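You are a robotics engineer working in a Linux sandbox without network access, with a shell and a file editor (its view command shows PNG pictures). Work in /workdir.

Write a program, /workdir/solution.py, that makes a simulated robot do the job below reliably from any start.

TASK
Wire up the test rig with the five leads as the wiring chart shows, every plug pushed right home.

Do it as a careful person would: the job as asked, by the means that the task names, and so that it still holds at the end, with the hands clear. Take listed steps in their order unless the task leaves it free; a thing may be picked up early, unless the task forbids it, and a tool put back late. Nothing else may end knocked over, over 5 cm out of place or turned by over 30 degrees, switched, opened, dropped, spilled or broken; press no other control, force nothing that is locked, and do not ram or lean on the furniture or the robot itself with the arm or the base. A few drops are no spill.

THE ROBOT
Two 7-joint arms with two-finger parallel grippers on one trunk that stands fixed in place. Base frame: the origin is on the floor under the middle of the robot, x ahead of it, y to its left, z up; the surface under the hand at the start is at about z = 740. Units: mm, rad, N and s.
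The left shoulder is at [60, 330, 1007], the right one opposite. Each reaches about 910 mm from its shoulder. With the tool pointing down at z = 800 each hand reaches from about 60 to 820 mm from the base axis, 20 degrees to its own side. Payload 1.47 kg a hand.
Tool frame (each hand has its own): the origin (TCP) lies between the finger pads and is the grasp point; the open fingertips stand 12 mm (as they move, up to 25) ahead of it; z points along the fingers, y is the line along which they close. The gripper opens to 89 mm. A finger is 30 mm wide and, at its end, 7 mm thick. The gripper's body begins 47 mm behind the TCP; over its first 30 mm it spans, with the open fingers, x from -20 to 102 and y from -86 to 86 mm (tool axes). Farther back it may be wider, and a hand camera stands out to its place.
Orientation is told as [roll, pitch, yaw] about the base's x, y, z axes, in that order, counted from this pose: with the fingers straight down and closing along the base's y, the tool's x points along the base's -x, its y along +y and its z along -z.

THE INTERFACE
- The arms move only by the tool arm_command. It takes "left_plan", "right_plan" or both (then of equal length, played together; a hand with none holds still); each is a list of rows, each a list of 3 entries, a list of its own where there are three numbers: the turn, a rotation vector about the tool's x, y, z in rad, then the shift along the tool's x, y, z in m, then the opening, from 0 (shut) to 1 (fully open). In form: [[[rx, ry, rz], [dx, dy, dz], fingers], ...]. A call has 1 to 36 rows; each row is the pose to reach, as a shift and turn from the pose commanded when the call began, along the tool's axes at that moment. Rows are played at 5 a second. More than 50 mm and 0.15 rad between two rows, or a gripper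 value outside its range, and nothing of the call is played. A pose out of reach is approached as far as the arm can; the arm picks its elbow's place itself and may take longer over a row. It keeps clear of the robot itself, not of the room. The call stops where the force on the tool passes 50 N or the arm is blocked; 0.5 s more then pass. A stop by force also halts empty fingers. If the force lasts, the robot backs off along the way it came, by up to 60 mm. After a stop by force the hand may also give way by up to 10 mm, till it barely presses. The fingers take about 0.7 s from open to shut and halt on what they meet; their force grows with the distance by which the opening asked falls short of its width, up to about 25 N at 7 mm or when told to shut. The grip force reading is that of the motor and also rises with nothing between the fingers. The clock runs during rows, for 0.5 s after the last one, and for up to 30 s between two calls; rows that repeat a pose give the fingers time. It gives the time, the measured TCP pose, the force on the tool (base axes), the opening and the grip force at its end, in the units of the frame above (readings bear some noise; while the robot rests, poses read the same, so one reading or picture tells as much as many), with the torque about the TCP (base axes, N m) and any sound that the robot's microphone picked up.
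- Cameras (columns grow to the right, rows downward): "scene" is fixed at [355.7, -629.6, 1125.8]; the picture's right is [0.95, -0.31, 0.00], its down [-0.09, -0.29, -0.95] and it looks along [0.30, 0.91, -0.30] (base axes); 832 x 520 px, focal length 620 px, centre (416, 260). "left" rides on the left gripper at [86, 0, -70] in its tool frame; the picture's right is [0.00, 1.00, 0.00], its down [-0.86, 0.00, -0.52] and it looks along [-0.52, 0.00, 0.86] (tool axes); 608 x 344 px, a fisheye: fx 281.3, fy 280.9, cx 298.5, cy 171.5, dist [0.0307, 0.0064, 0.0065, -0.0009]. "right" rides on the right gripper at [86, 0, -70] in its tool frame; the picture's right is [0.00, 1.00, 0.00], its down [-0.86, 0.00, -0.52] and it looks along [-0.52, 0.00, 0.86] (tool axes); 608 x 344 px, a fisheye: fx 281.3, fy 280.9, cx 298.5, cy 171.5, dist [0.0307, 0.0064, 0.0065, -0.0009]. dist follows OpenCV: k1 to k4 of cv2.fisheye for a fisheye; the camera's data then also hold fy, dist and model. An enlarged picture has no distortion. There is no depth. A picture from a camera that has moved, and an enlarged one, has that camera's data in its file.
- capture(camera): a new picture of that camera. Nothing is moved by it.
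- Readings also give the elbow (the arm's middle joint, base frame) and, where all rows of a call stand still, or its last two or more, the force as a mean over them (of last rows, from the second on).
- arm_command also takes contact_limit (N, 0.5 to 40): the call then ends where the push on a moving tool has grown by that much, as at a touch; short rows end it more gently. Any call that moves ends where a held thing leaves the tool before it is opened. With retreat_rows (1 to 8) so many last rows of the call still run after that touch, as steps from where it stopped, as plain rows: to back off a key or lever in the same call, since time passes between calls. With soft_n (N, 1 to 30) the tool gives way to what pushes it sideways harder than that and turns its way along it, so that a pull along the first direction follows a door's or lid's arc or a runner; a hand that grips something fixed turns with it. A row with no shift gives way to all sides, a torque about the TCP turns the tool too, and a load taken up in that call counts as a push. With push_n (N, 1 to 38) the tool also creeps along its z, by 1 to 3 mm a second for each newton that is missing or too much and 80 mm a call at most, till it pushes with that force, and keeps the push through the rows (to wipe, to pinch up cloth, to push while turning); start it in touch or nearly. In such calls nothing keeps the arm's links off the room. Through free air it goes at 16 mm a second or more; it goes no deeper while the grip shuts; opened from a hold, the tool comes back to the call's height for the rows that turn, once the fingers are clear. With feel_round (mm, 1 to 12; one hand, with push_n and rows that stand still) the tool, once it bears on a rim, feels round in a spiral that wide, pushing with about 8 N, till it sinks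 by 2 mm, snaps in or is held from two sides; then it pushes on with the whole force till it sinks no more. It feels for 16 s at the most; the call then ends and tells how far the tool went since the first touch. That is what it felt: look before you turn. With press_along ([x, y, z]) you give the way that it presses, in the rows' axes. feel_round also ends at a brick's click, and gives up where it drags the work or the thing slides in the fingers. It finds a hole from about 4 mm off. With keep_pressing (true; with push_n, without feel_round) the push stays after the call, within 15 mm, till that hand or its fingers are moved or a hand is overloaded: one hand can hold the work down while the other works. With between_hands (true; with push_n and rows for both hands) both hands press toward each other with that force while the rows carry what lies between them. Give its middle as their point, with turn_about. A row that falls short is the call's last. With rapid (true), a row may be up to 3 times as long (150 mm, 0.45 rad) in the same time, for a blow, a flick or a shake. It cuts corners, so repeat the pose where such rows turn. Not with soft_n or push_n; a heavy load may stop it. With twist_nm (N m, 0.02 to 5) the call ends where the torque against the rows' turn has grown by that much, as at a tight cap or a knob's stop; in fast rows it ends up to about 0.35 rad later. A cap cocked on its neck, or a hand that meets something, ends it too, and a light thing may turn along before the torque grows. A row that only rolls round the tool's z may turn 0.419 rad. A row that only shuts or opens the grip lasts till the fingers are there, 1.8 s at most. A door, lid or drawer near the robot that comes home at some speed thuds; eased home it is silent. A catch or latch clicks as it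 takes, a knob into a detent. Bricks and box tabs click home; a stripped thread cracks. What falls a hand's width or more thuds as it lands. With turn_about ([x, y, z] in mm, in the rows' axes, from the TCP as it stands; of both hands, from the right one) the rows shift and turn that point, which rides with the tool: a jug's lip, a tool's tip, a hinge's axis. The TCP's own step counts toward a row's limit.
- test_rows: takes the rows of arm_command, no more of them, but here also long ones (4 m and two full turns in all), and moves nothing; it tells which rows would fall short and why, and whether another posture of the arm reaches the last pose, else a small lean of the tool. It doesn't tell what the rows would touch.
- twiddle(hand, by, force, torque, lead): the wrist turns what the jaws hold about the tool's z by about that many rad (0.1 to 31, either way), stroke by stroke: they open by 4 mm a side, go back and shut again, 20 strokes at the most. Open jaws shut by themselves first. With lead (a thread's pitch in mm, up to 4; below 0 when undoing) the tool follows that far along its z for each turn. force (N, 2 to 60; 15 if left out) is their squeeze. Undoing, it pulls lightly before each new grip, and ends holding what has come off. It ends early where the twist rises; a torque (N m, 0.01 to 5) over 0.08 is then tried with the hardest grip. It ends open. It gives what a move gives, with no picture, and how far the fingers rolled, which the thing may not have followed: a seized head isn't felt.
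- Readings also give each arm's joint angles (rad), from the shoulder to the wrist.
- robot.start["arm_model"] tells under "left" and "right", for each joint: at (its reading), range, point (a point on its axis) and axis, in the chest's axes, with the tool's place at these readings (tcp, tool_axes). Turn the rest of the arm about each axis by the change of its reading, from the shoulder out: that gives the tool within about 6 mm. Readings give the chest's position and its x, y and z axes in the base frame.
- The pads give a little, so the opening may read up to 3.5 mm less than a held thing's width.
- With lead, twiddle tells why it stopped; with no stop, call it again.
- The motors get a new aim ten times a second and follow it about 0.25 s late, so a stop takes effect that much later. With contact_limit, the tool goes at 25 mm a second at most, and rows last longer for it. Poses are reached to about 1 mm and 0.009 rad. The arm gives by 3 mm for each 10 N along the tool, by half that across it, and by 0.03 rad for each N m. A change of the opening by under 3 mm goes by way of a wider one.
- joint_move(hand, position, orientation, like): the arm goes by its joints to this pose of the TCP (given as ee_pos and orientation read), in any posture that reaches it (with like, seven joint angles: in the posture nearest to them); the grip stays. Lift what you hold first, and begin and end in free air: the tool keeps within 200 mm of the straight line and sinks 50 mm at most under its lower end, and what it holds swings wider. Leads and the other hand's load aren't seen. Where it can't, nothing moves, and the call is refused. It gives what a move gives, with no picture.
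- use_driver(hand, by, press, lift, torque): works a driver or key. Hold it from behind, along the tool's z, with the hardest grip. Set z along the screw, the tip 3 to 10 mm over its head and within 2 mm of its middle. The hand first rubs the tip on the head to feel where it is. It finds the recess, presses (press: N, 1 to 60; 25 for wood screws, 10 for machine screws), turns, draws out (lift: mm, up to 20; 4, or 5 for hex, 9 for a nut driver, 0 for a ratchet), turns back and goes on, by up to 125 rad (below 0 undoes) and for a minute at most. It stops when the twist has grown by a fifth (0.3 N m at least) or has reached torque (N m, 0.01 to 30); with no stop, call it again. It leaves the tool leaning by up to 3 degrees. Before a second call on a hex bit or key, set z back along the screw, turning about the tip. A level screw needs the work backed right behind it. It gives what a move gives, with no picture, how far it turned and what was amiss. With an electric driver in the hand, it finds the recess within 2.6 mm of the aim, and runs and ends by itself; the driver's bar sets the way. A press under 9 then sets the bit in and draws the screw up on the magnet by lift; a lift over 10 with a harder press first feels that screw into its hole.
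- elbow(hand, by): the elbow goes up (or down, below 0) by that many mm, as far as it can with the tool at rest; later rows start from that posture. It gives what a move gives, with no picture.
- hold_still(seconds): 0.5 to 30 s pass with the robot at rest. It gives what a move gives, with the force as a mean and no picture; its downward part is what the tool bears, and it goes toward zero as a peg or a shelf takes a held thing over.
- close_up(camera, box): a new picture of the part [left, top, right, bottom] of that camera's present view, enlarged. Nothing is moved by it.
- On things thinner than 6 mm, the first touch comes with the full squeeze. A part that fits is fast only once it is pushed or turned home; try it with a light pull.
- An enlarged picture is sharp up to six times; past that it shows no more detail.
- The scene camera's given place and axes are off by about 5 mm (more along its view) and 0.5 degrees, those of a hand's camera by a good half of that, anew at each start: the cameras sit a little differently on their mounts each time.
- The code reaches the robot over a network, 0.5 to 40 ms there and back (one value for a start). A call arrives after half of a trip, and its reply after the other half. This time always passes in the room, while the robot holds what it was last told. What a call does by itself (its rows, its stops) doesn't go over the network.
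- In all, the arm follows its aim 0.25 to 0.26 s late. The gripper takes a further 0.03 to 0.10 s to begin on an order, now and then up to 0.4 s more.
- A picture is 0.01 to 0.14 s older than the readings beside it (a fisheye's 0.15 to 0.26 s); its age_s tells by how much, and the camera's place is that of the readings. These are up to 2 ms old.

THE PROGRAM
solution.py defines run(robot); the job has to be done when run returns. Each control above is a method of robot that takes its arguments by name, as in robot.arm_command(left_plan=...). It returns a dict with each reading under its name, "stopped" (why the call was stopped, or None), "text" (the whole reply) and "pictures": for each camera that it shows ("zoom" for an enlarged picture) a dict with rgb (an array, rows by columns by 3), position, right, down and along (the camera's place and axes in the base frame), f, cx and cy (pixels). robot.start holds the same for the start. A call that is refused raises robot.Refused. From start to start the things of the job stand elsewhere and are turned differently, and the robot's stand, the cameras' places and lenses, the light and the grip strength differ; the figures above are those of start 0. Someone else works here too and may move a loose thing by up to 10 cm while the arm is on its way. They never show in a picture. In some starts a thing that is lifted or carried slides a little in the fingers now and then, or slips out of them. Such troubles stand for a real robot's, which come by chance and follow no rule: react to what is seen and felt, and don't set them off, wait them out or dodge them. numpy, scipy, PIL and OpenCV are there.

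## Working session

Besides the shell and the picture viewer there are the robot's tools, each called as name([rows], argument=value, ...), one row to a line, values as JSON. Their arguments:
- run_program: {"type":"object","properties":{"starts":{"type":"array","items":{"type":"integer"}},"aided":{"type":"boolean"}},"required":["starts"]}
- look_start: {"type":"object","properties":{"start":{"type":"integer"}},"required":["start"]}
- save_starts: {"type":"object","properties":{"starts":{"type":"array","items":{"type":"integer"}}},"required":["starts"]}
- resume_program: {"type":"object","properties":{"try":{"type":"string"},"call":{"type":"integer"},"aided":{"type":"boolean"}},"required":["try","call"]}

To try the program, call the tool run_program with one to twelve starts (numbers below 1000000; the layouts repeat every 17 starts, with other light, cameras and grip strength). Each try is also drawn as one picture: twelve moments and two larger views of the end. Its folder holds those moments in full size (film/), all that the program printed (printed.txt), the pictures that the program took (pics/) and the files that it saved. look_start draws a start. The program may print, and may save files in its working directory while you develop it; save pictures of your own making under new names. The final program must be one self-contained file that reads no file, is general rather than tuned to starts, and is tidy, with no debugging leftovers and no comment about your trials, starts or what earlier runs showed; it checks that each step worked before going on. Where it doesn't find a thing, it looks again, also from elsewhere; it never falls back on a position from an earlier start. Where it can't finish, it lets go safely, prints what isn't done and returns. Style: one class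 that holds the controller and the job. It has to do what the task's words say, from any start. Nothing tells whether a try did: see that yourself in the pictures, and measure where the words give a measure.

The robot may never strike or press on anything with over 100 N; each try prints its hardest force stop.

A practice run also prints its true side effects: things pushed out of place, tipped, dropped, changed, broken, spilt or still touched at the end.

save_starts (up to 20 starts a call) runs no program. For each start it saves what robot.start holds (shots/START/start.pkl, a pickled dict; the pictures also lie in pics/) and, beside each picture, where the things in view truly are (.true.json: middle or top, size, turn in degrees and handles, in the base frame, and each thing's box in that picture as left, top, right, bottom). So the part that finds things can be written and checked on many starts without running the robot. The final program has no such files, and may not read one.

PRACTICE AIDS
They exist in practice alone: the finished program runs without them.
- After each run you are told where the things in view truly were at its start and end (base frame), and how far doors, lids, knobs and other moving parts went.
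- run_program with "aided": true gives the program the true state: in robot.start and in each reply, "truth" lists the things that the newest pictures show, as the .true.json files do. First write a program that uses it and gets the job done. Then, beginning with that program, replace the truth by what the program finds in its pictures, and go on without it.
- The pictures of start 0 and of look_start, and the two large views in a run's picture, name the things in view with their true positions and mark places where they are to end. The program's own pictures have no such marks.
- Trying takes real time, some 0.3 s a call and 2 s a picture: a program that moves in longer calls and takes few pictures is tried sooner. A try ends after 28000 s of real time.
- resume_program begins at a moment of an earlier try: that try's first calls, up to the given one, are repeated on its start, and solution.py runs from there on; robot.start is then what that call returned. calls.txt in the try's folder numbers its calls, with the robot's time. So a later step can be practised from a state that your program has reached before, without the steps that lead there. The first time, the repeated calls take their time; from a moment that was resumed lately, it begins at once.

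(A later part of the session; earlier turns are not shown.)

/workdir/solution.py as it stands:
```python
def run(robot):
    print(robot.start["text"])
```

resume_program(try="035_start2011", call=144, aided=true)

```text
start 2011: the program ran to its end; ended at 306 s after 0 calls; force stops 0; side effects: none; picture: runs/040_start2011/film.png
truly, at the start (base frame, mm): red power lead middle [371.0, 327.0, 744.0]; yellow power plug middle [456.0, 367.0, 746.0], turned -85.0 degrees; yellow power plug middle [461.0, 302.0, 747.0], turned -85.0 degrees; red power lead middle [470.0, 83.0, 748.0]; yellow power plug middle [562.0, 105.0, 746.0], turned -104.0 degrees; yellow power plug middle [547.0, 43.0, 747.0], turned -103.0 degrees; black motor lead middle [454.0, 310.0, 743.0]; orange motor plug middle [541.0, 339.0, 746.0], turned -92.0 degrees; orange motor plug middle [539.0, 275.0, 746.0], turned -92.0 degrees; blue signal lead middle [394.0, 165.0, 743.0]; white signal plug middle [476.0, 206.0, 746.0], turned -84.0 degrees; white signal plug middle [483.0, 142.0, 746.0], turned -84.0 degrees; blue signal lead middle [383.0, 65.0, 743.0]; white signal plug middle [474.0, 56.0, 746.0], turned -116.0 degrees; white signal plug middle [446.0, -2.0, 746.0], turned -116.0 degrees; propeller duct middle [530.0, -253.0, 753.0], turned -90.0 degrees
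truly, at the end (base frame, mm): red power lead middle [508.0, 409.0, 764.0]; yellow power plug middle [594.0, 461.0, 774.0], turned -90.0 degrees; yellow power plug middle [594.0, 357.0, 774.0], turned -90.0 degrees; red power lead middle [470.0, 83.0, 748.0]; yellow power plug middle [562.0, 105.0, 746.0], turned -104.0 degrees; yellow power plug middle [547.0, 43.0, 747.0], turned -103.0 degrees; black motor lead middle [453.0, 310.0, 743.0]; orange motor plug middle [541.0, 339.0, 746.0], turned -92.0 degrees; orange motor plug middle [537.0, 275.0, 746.0], turned -91.0 degrees; blue signal lead middle [495.0, -57.0, 753.0]; white signal plug middle [592.0, -39.0, 774.0], turned -90.0 degrees; white signal plug middle [566.0, -100.0, 746.0], turned -95.0 degrees; blue signal lead middle [383.0, 65.0, 743.0]; white signal plug middle [474.0, 56.0, 746.0], turned -117.0 degrees; white signal plug middle [446.0, -2.0, 746.0], turned -116.0 degrees; flight controller middle [418.0, -260.0, 744.0], turned 0.0 degrees
t: 305.6
left_ee_pos: [399.5, 298.9, 1079.9]
left_orientation: [-0.001, 0.0, 0.0]
left_force: [0.1, -0.4, 0.0]
left_mean force: [-0.03, -0.1, -0.04]
left_torque: [0.0, -0.03, 0.0]
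left_opening: 89.0
left_gripper_force: 0.0
left_joint angles: [2.068, 0.768, -2.37, 2.126, 0.508, 1.616, 2.704]
left_elbow: [11.1, 157.8, 1244.3]
right_ee_pos: [446.1, -149.7, 1024.7]
right_orientation: [0.0, -0.003, -0.002]
right_force: [-0.6, -0.1, -0.9]
right_mean force: [0.36, 0.31, -0.34]
right_torque: [-0.01, -0.01, 0.01]
right_opening: 88.8
right_gripper_force: 0.0
right_joint angles: [0.819, -0.19, -0.349, 2.066, -0.07, 1.253, -2.646]
right_elbow: [65.0, -349.2, 1304.9]
right joints allow a turn about the tool's z of: [5.76, -0.349]
chest position: [-0.1, 0.1, 1007.0]
chest axes: [[1.0, 0.0, 0.0], [0.0, 1.0, 0.0], [0.0, 0.0, 1.0]]
```

```bash
cd /workdir; sed -n 358,372p runs/035_start2005/calls.txt | tr '\n' ';'
```

```text
358 687.6 s arm_command;359 687.6 s close_up;360 688.6 s arm_command;361 689.8 s arm_command;362 691.9 s arm_command;363 691.9 s close_up;364 692.8 s arm_command;365 693.6 s arm_command;366 696.2 s arm_command;367 697.5 s arm_command;368 698.4 s joint_move;369 700.3 s arm_command;370 703.1 s arm_command;371 710.3 s joint_move;372 712.4 s arm_command;
```

resume_program(try="035_start2005", call=366, aided=true)

```text
start 2005: the program ran to its end; ended at 695 s after 0 calls; force stops 0; side effects: none; picture: runs/041_start2005/film.png
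truly, at the start (base frame, mm): red power lead middle [445.0, 391.0, 743.0]; yellow power plug middle [539.0, 399.0, 746.0], turned -105.0 degrees; yellow power plug middle [522.0, 337.0, 746.0], turned -105.0 degrees; red power lead middle [399.0, 69.0, 743.0]; yellow power plug middle [476.0, 123.0, 747.0], turned -75.0 degrees; yellow power plug middle [492.0, 60.0, 747.0], turned -74.0 degrees; black motor lead middle [437.0, 240.0, 743.0]; orange motor plug middle [520.0, 280.0, 746.0], turned -84.0 degrees; orange motor plug middle [526.0, 217.0, 746.0], turned -84.0 degrees; blue signal lead middle [462.0, 133.0, 743.0]; white signal plug middle [541.0, 172.0, 746.0], turned -92.0 degrees; white signal plug middle [539.0, 108.0, 746.0], turned -92.0 degrees; blue signal lead middle [441.0, 10.0, 744.0]; white signal plug middle [532.0, 2.0, 746.0], turned -116.0 degrees; white signal plug middle [505.0, -56.0, 746.0], turned -115.0 degrees; flight controller middle [468.0, -310.0, 744.0], turned 0.0 degrees
truly, at the end (base frame, mm): red power lead middle [546.0, 336.0, 753.0]; yellow power plug middle [620.0, 394.0, 746.0], turned -77.0 degrees; yellow power plug middle [642.0, 307.0, 774.0], turned -90.0 degrees; red power lead middle [557.0, 233.0, 760.0]; yellow power plug middle [643.0, 265.0, 774.0], turned -90.0 degrees; yellow power plug middle [644.0, 203.0, 774.0], turned -90.0 degrees; black motor lead middle [558.0, 108.0, 766.0]; orange motor plug middle [641.0, 161.0, 774.0], turned -90.0 degrees; orange motor plug middle [641.0, 57.0, 774.0], turned -90.0 degrees; blue signal lead middle [566.0, 48.0, 765.0]; white signal plug middle [642.0, 119.0, 774.0], turned -90.0 degrees; white signal plug middle [641.0, -5.0, 774.0], turned -90.0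 degrees; blue signal lead middle [555.0, -119.0, 769.0]; white signal plug middle [641.0, -89.0, 775.0], turned -90.0 degrees; white signal plug middle [641.0, -151.0, 774.0], turned -90.0 degrees; drone camera middle [465.0, -460.0, 751.0], turned 180.0 degrees
t: 695.0
left_ee_pos: [450.4, 234.5, 1026.0]
left_orientation: [-0.002, -0.036, 0.0]
left_force: [-0.2, 0.1, 0.1]
left_mean force: [-0.61, 0.09, 0.35]
left_torque: [0.0, 0.01, -0.02]
left_opening: 26.0
left_gripper_force: 0.1
left_joint angles: [2.021, 0.735, -2.11, 2.131, 0.63, 1.433, 2.838]
left_elbow: [24.4, 150.5, 1241.3]
right_ee_pos: [403.6, -398.8, 1079.6]
right_orientation: [0.002, 0.0, 0.002]
right_force: [-0.5, -0.3, -0.1]
right_mean force: [0.22, -0.19, 0.22]
right_torque: [0.0, -0.05, -0.02]
right_opening: 25.9
right_gripper_force: 0.1
right_joint angles: [0.552, -0.536, -0.56, 2.126, -0.274, 1.485, -3.063]
right_elbow: [-22.5, -410.3, 1282.8]
left joints allow a turn about the tool's z of: [6.283, -0.698]
chest position: [-0.1, -0.0, 1007.0]
chest axes: [[1.0, 0.0, 0.0], [0.0, 1.0, 0.0], [0.0, 0.0, 1.0]]
```

```bash
cd /workdir; cp old/final_v8.py solution.py; cmp solution.py runs/035_start2000/solution.py && echo "final restored"; tail -3 solution.py
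```

```text
final restored

def run(robot):
    Wiring(robot).wire_up()
```

run_program(starts=[2012,2013,2014,2015,2016], aided=false)

```text
start 2012: the program ran to its end; ended at 855 s after 438 calls; force stops 0; side effects: none; picture: runs/042_start2012/film.png
truly, at the start (base frame, mm): red power lead middle [368.0, 340.0, 744.0]; yellow power plug middle [435.0, 406.0, 746.0], turned -65.0 degrees; yellow power plug middle [459.0, 353.0, 747.0], turned -60.0 degrees; red power lead middle [351.0, -4.0, 743.0]; yellow power plug middle [431.0, 45.0, 746.0], turned -78.0 degrees; yellow power plug middle [444.0, -18.0, 746.0], turned -78.0 degrees; black motor lead middle [359.0, 285.0, 745.0]; orange motor plug middle [456.0, 289.0, 746.0], turned -104.0 degrees; orange motor plug middle [424.0, 226.0, 746.0], turned -109.0 degrees; blue signal lead middle [425.0, 241.0, 743.0]; white signal plug middle [509.0, 277.0, 746.0], turned -88.0 degrees; white signal plug middle [512.0, 213.0, 746.0], turned -88.0 degrees; blue signal lead middle [388.0, -113.0, 743.0]; white signal plug middle [466.0, -65.0, 746.0], turned -79.0 degrees; white signal plug middle [478.0, -128.0, 746.0], turned -79.0 degrees; flight controller middle [368.0, -310.0, 744.0], turned 0.0 degrees
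truly, at the end (base frame, mm): red power lead middle [460.0, 359.0, 759.0]; yellow power plug middle [544.0, 411.0, 774.0], turned -90.0 degrees; yellow power plug middle [544.0, 307.0, 774.0], turned -90.0 degrees; red power lead middle [457.0, 234.0, 762.0]; yellow power plug middle [544.0, 265.0, 774.0], turned -90.0 degrees; yellow power plug middle [544.0, 203.0, 774.0], turned -90.0 degrees; black motor lead middle [459.0, 109.0, 762.0]; orange motor plug middle [542.0, 161.0, 774.0], turned -90.0 degrees; orange motor plug middle [542.0, 57.0, 774.0], turned -90.0 degrees; blue signal lead middle [460.0, 57.0, 765.0]; white signal plug middle [542.0, 119.0, 774.0], turned -90.0 degrees; white signal plug middle [542.0, -5.0, 774.0], turned -90.0 degrees; blue signal lead middle [456.0, -120.0, 765.0]; white signal plug middle [541.0, -89.0, 774.0], turned -90.0 degrees; white signal plug middle [541.0, -151.0, 774.0], turned -90.0 degrees; drone camera middle [365.0, -460.0, 751.0], turned 180.0 degrees
All five leads are wired and seen to be home.

start 2013: the program ran to its end; ended at 780 s after 397 calls; force stops 0; side effects: none; picture: runs/042_start2013/film.png
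truly, at the start (base frame, mm): red power lead middle [461.0, 331.0, 743.0]; yellow power plug middle [526.0, 398.0, 746.0], turned -62.0 degrees; yellow power plug middle [556.0, 341.0, 746.0], turned -62.0 degrees; red power lead middle [395.0, 43.0, 743.0]; yellow power plug middle [488.0, 42.0, 746.0], turned -110.0 degrees; yellow power plug middle [466.0, -18.0, 746.0], turned -110.0 degrees; black motor lead middle [378.0, 232.0, 743.0]; orange motor plug middle [455.0, 282.0, 746.0], turned -77.0 degrees; orange motor plug middle [469.0, 220.0, 746.0], turned -77.0 degrees; blue signal lead middle [474.0, 211.0, 743.0]; white signal plug middle [565.0, 227.0, 746.0], turned -101.0 degrees; white signal plug middle [553.0, 164.0, 746.0], turned -101.0 degrees; blue signal lead middle [451.0, -61.0, 743.0]; white signal plug middle [540.0, -42.0, 746.0], turned -98.0 degrees; white signal plug middle [531.0, -105.0, 746.0], turned -98.0 degrees; propeller duct middle [530.0, -303.0, 753.0], turned -90.0 degrees
truly, at the end (base frame, mm): red power lead middle [508.0, 362.0, 764.0]; yellow power plug middle [593.0, 411.0, 774.0], turned -90.0 degrees; yellow power plug middle [593.0, 307.0, 774.0], turned -90.0 degrees; red power lead middle [507.0, 234.0, 761.0]; yellow power plug middle [593.0, 265.0, 774.0], turned -90.0 degrees; yellow power plug middle [594.0, 203.0, 774.0], turned -90.0 degrees; black motor lead middle [509.0, 109.0, 763.0]; orange motor plug middle [591.0, 161.0, 774.0], turned -90.0 degrees; orange motor plug middle [592.0, 57.0, 774.0], turned -90.0 degrees; blue signal lead middle [510.0, 57.0, 764.0]; white signal plug middle [592.0, 119.0, 774.0], turned -90.0 degrees; white signal plug middle [592.0, -5.0, 774.0], turned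 -90.0 degrees; blue signal lead middle [506.0, -120.0, 765.0]; white signal plug middle [591.0, -89.0, 774.0], turned -90.0 degrees; white signal plug middle [591.0, -151.0, 774.0], turned -90.0 degrees; drone camera middle [415.0, -460.0, 751.0], turned -180.0 degrees
All five leads are wired and seen to be home.

start 2014: the program ran to its end; ended at 841 s after 423 calls; force stops 0; side effects: none; picture: runs/042_start2014/film.png
truly, at the start (base frame, mm): red power lead middle [570.0, 465.0, 743.0]; yellow power plug middle [662.0, 451.0, 746.0], turned -119.0 degrees; yellow power plug middle [632.0, 395.0, 746.0], turned -119.0 degrees; red power lead middle [495.0, 67.0, 743.0]; yellow power plug middle [587.0, 50.0, 746.0], turned -121.0 degrees; yellow power plug middle [554.0, -5.0, 746.0], turned -121.0 degrees; black motor lead middle [495.0, 288.0, 743.0]; orange motor plug middle [586.0, 302.0, 746.0], turned -102.0 degrees; orange motor plug middle [573.0, 239.0, 746.0], turned -102.0 degrees; blue signal lead middle [560.0, 202.0, 743.0]; white signal plug middle [654.0, 218.0, 746.0], turned -108.0 degrees; white signal plug middle [635.0, 157.0, 746.0], turned -108.0 degrees; blue signal lead middle [491.0, -85.0, 743.0]; white signal plug middle [581.0, -106.0, 746.0], turned -124.0 degrees; white signal plug middle [545.0, -159.0, 746.0], turned -124.0 degrees; flight controller middle [518.0, -310.0, 744.0], turned 0.0 degrees
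truly, at the end (base frame, mm): red power lead middle [608.0, 359.0, 764.0]; yellow power plug middle [694.0, 411.0, 774.0], turned -90.0 degrees; yellow power plug middle [694.0, 307.0, 774.0], turned -90.0 degrees; red power lead middle [607.0, 234.0, 762.0]; yellow power plug middle [694.0, 265.0, 774.0], turned -90.0 degrees; yellow power plug middle [694.0, 203.0, 774.0], turned -90.0 degrees; black motor lead middle [608.0, 109.0, 765.0]; orange motor plug middle [692.0, 161.0, 774.0], turned -90.0 degrees; orange motor plug middle [692.0, 57.0, 774.0], turned -90.0 degrees; blue signal lead middle [611.0, 49.0, 763.0]; white signal plug middle [692.0, 119.0, 774.0], turned -90.0 degrees; white signal plug middle [692.0, -5.0, 774.0], turned -90.0 degrees; blue signal lead middle [606.0, -120.0, 765.0]; white signal plug middle [691.0, -89.0, 774.0], turned -90.0 degrees; white signal plug middle [691.0, -151.0, 774.0], turned -90.0 degrees; drone camera middle [515.0, -460.0, 751.0], turned 180.0 degrees
All five leads are wired and seen to be home.

start 2015: the program ran to its end; ended at 1046 s after 544 calls; force stops 0; side effects: none; picture: runs/042_start2015/film.png
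truly, at the start (base frame, mm): red power lead middle [460.0, 437.0, 743.0]; yellow power plug middle [553.0, 431.0, 746.0], turned -114.0 degrees; yellow power plug middle [527.0, 372.0, 746.0], turned -114.0 degrees; red power lead middle [454.0, 4.0, 743.0]; yellow power plug middle [545.0, 27.0, 746.0], turned -96.0 degrees; yellow power plug middle [539.0, -37.0, 746.0], turned -96.0 degrees; black motor lead middle [406.0, 194.0, 745.0]; orange motor plug middle [497.0, 189.0, 746.0], turned -111.0 degrees; orange motor plug middle [474.0, 134.0, 746.0], turned -111.0 degrees; blue signal lead middle [451.0, 151.0, 743.0]; white signal plug middle [541.0, 137.0, 746.0], turned -119.0 degrees; white signal plug middle [510.0, 81.0, 746.0], turned -119.0 degrees; blue signal lead middle [501.0, -83.0, 743.0]; white signal plug middle [592.0, -90.0, 746.0], turned -115.0 degrees; white signal plug middle [565.0, -148.0, 746.0], turned -115.0 degrees; flight controller middle [468.0, -310.0, 744.0], turned 0.0 degrees
truly, at the end (base frame, mm): red power lead middle [560.0, 359.0, 758.0]; yellow power plug middle [644.0, 411.0, 774.0], turned -90.0 degrees; yellow power plug middle [644.0, 307.0, 774.0], turned -90.0 degrees; red power lead middle [558.0, 233.0, 759.0]; yellow power plug middle [644.0, 265.0, 774.0], turned -90.0 degrees; yellow power plug middle [644.0, 203.0, 774.0], turned -90.0 degrees; black motor lead middle [558.0, 109.0, 765.0]; orange motor plug middle [642.0, 161.0, 774.0], turned -90.0 degrees; orange motor plug middle [641.0, 57.0, 774.0], turned -90.0 degrees; blue signal lead middle [560.0, 57.0, 763.0]; white signal plug middle [642.0, 119.0, 774.0], turned -90.0 degrees; white signal plug middle [642.0, -5.0, 774.0], turned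 -90.0 degrees; blue signal lead middle [556.0, -120.0, 767.0]; white signal plug middle [641.0, -89.0, 774.0], turned -90.0 degrees; white signal plug middle [641.0, -151.0, 774.0], turned -90.0 degrees; drone camera middle [465.0, -460.0, 751.0], turned 180.0 degrees
Trouble: the left arm fell short
Trouble: the left arm fell short
Trouble: the signal plug sits badly in the fingers
Trouble: the right arm fell short
All five leads are wired and seen to be home.

start 2016: the program ran to its end; ended at 735 s after 399 calls; force stops 0; side effects: none; picture: runs/042_start2016/film.png
truly, at the start (base frame, mm): red power lead middle [501.0, 438.0, 743.0]; yellow power plug middle [595.0, 438.0, 746.0], turned -110.0 degrees; yellow power plug middle [573.0, 378.0, 746.0], turned -110.0 degrees; red power lead middle [462.0, 78.0, 743.0]; yellow power plug middle [555.0, 78.0, 746.0], turned -110.0 degrees; yellow power plug middle [534.0, 18.0, 746.0], turned -110.0 degrees; black motor lead middle [464.0, 254.0, 743.0]; orange motor plug middle [536.0, 311.0, 746.0], turned -72.0 degrees; orange motor plug middle [555.0, 250.0, 746.0], turned -72.0 degrees; blue signal lead middle [497.0, 179.0, 743.0]; white signal plug middle [588.0, 196.0, 746.0], turned -100.0 degrees; white signal plug middle [577.0, 133.0, 746.0], turned -100.0 degrees; blue signal lead middle [393.0, 24.0, 743.0]; white signal plug middle [479.0, 56.0, 746.0], turned -90.0 degrees; white signal plug middle [478.0, -8.0, 746.0], turned -90.0 degrees; flight controller middle [468.0, -260.0, 744.0], turned 0.0 degrees
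truly, at the end (base frame, mm): red power lead middle [558.0, 409.0, 764.0]; yellow power plug middle [644.0, 461.0, 774.0], turned -90.0 degrees; yellow power plug middle [644.0, 357.0, 774.0], turned -90.0 degrees; red power lead middle [558.0, 283.0, 759.0]; yellow power plug middle [644.0, 315.0, 774.0], turned -90.0 degrees; yellow power plug middle [644.0, 253.0, 774.0], turned -90.0 degrees; black motor lead middle [558.0, 159.0, 766.0]; orange motor plug middle [642.0, 211.0, 774.0], turned -90.0 degrees; orange motor plug middle [641.0, 107.0, 774.0], turned -90.0 degrees; blue signal lead middle [560.0, 107.0, 764.0]; white signal plug middle [642.0, 169.0, 774.0], turned -90.0 degrees; white signal plug middle [642.0, 45.0, 774.0], turned -90.0 degrees; blue signal lead middle [556.0, -70.0, 764.0]; white signal plug middle [642.0, -39.0, 774.0], turned -90.0 degrees; white signal plug middle [642.0, -101.0, 774.0], turned -90.0 degrees; drone camera middle [465.0, -410.0, 751.0], turned 180.0 degrees
All five leads are wired and seen to be home.
```

```bash
cd /workdir; cmp solution.py runs/042_start2015/solution.py && cmp solution.py runs/035_start2000/solution.py && echo "same file as tried"; grep -c "DBG\|dbg\|open(\|truth\|pickle" solution.py; grep -c "^class " solution.py; grep -H Trouble runs/035_*/printed.txt runs/042_*/printed.txt | cut -c1-140; cat runs/035_*/printed.txt runs/042_*/printed.txt | grep -c "All five"
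```

```text
same file as tried
0
1
runs/035_start2005/printed.txt:Trouble: the left arm fell short
runs/035_start2007/printed.txt:Trouble: the power plug sits badly in the fingers
runs/035_start2009/printed.txt:Trouble: the left arm was stopped: stopped in row 8 (left hand): the held thing left the tool; the commanded 
runs/035_start2011/printed.txt:Trouble: the right arm fell short
runs/042_start2015/printed.txt:Trouble: the left arm fell short
runs/042_start2015/printed.txt:Trouble: the left arm fell short
runs/042_start2015/printed.txt:Trouble: the signal plug sits badly in the fingers
runs/042_start2015/printed.txt:Trouble: the right arm fell short
17
```

View /workdir/runs/042_start2015/film.png

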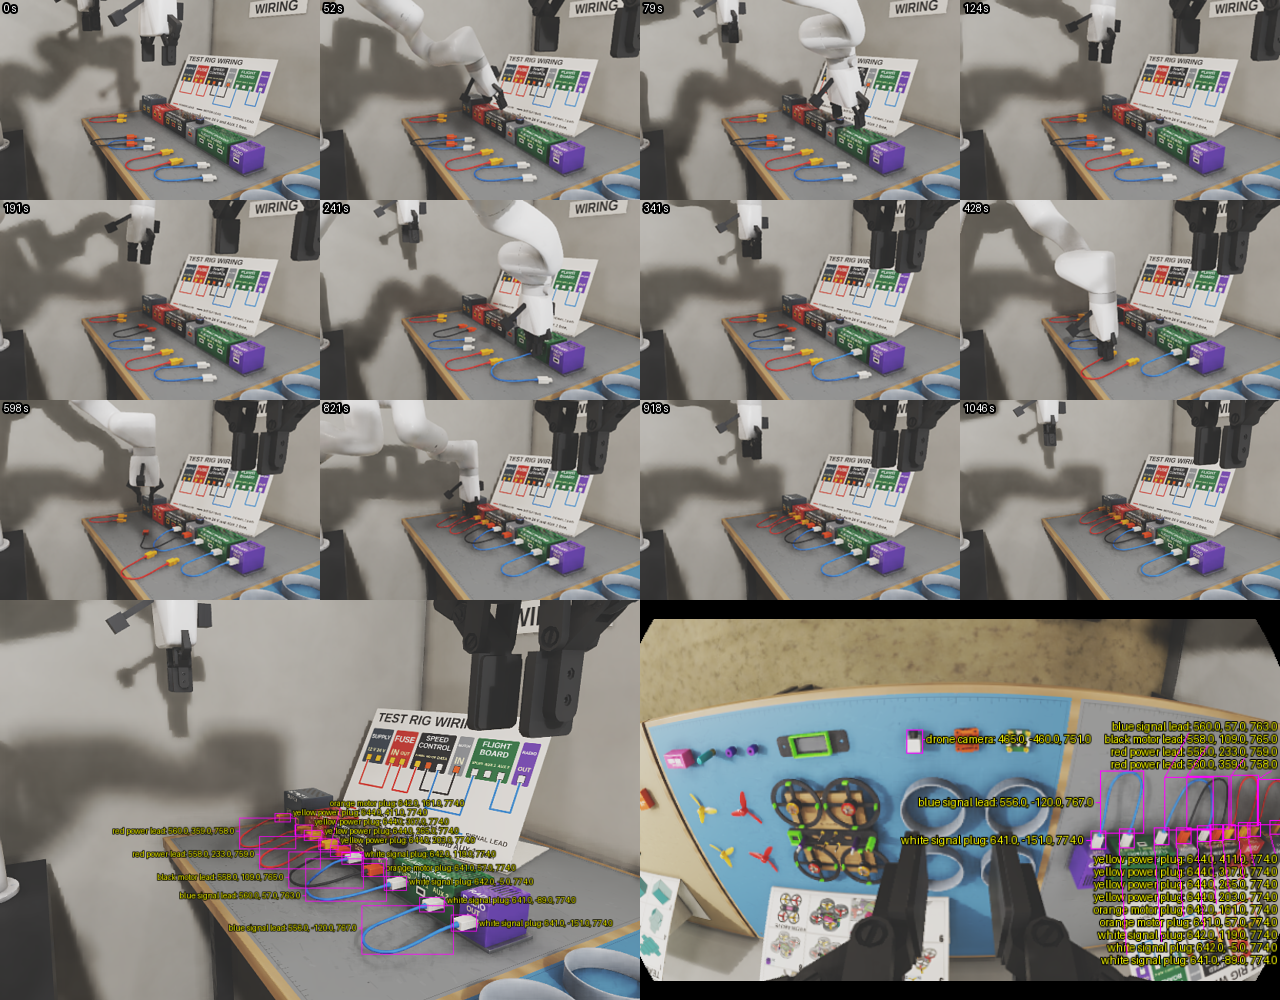

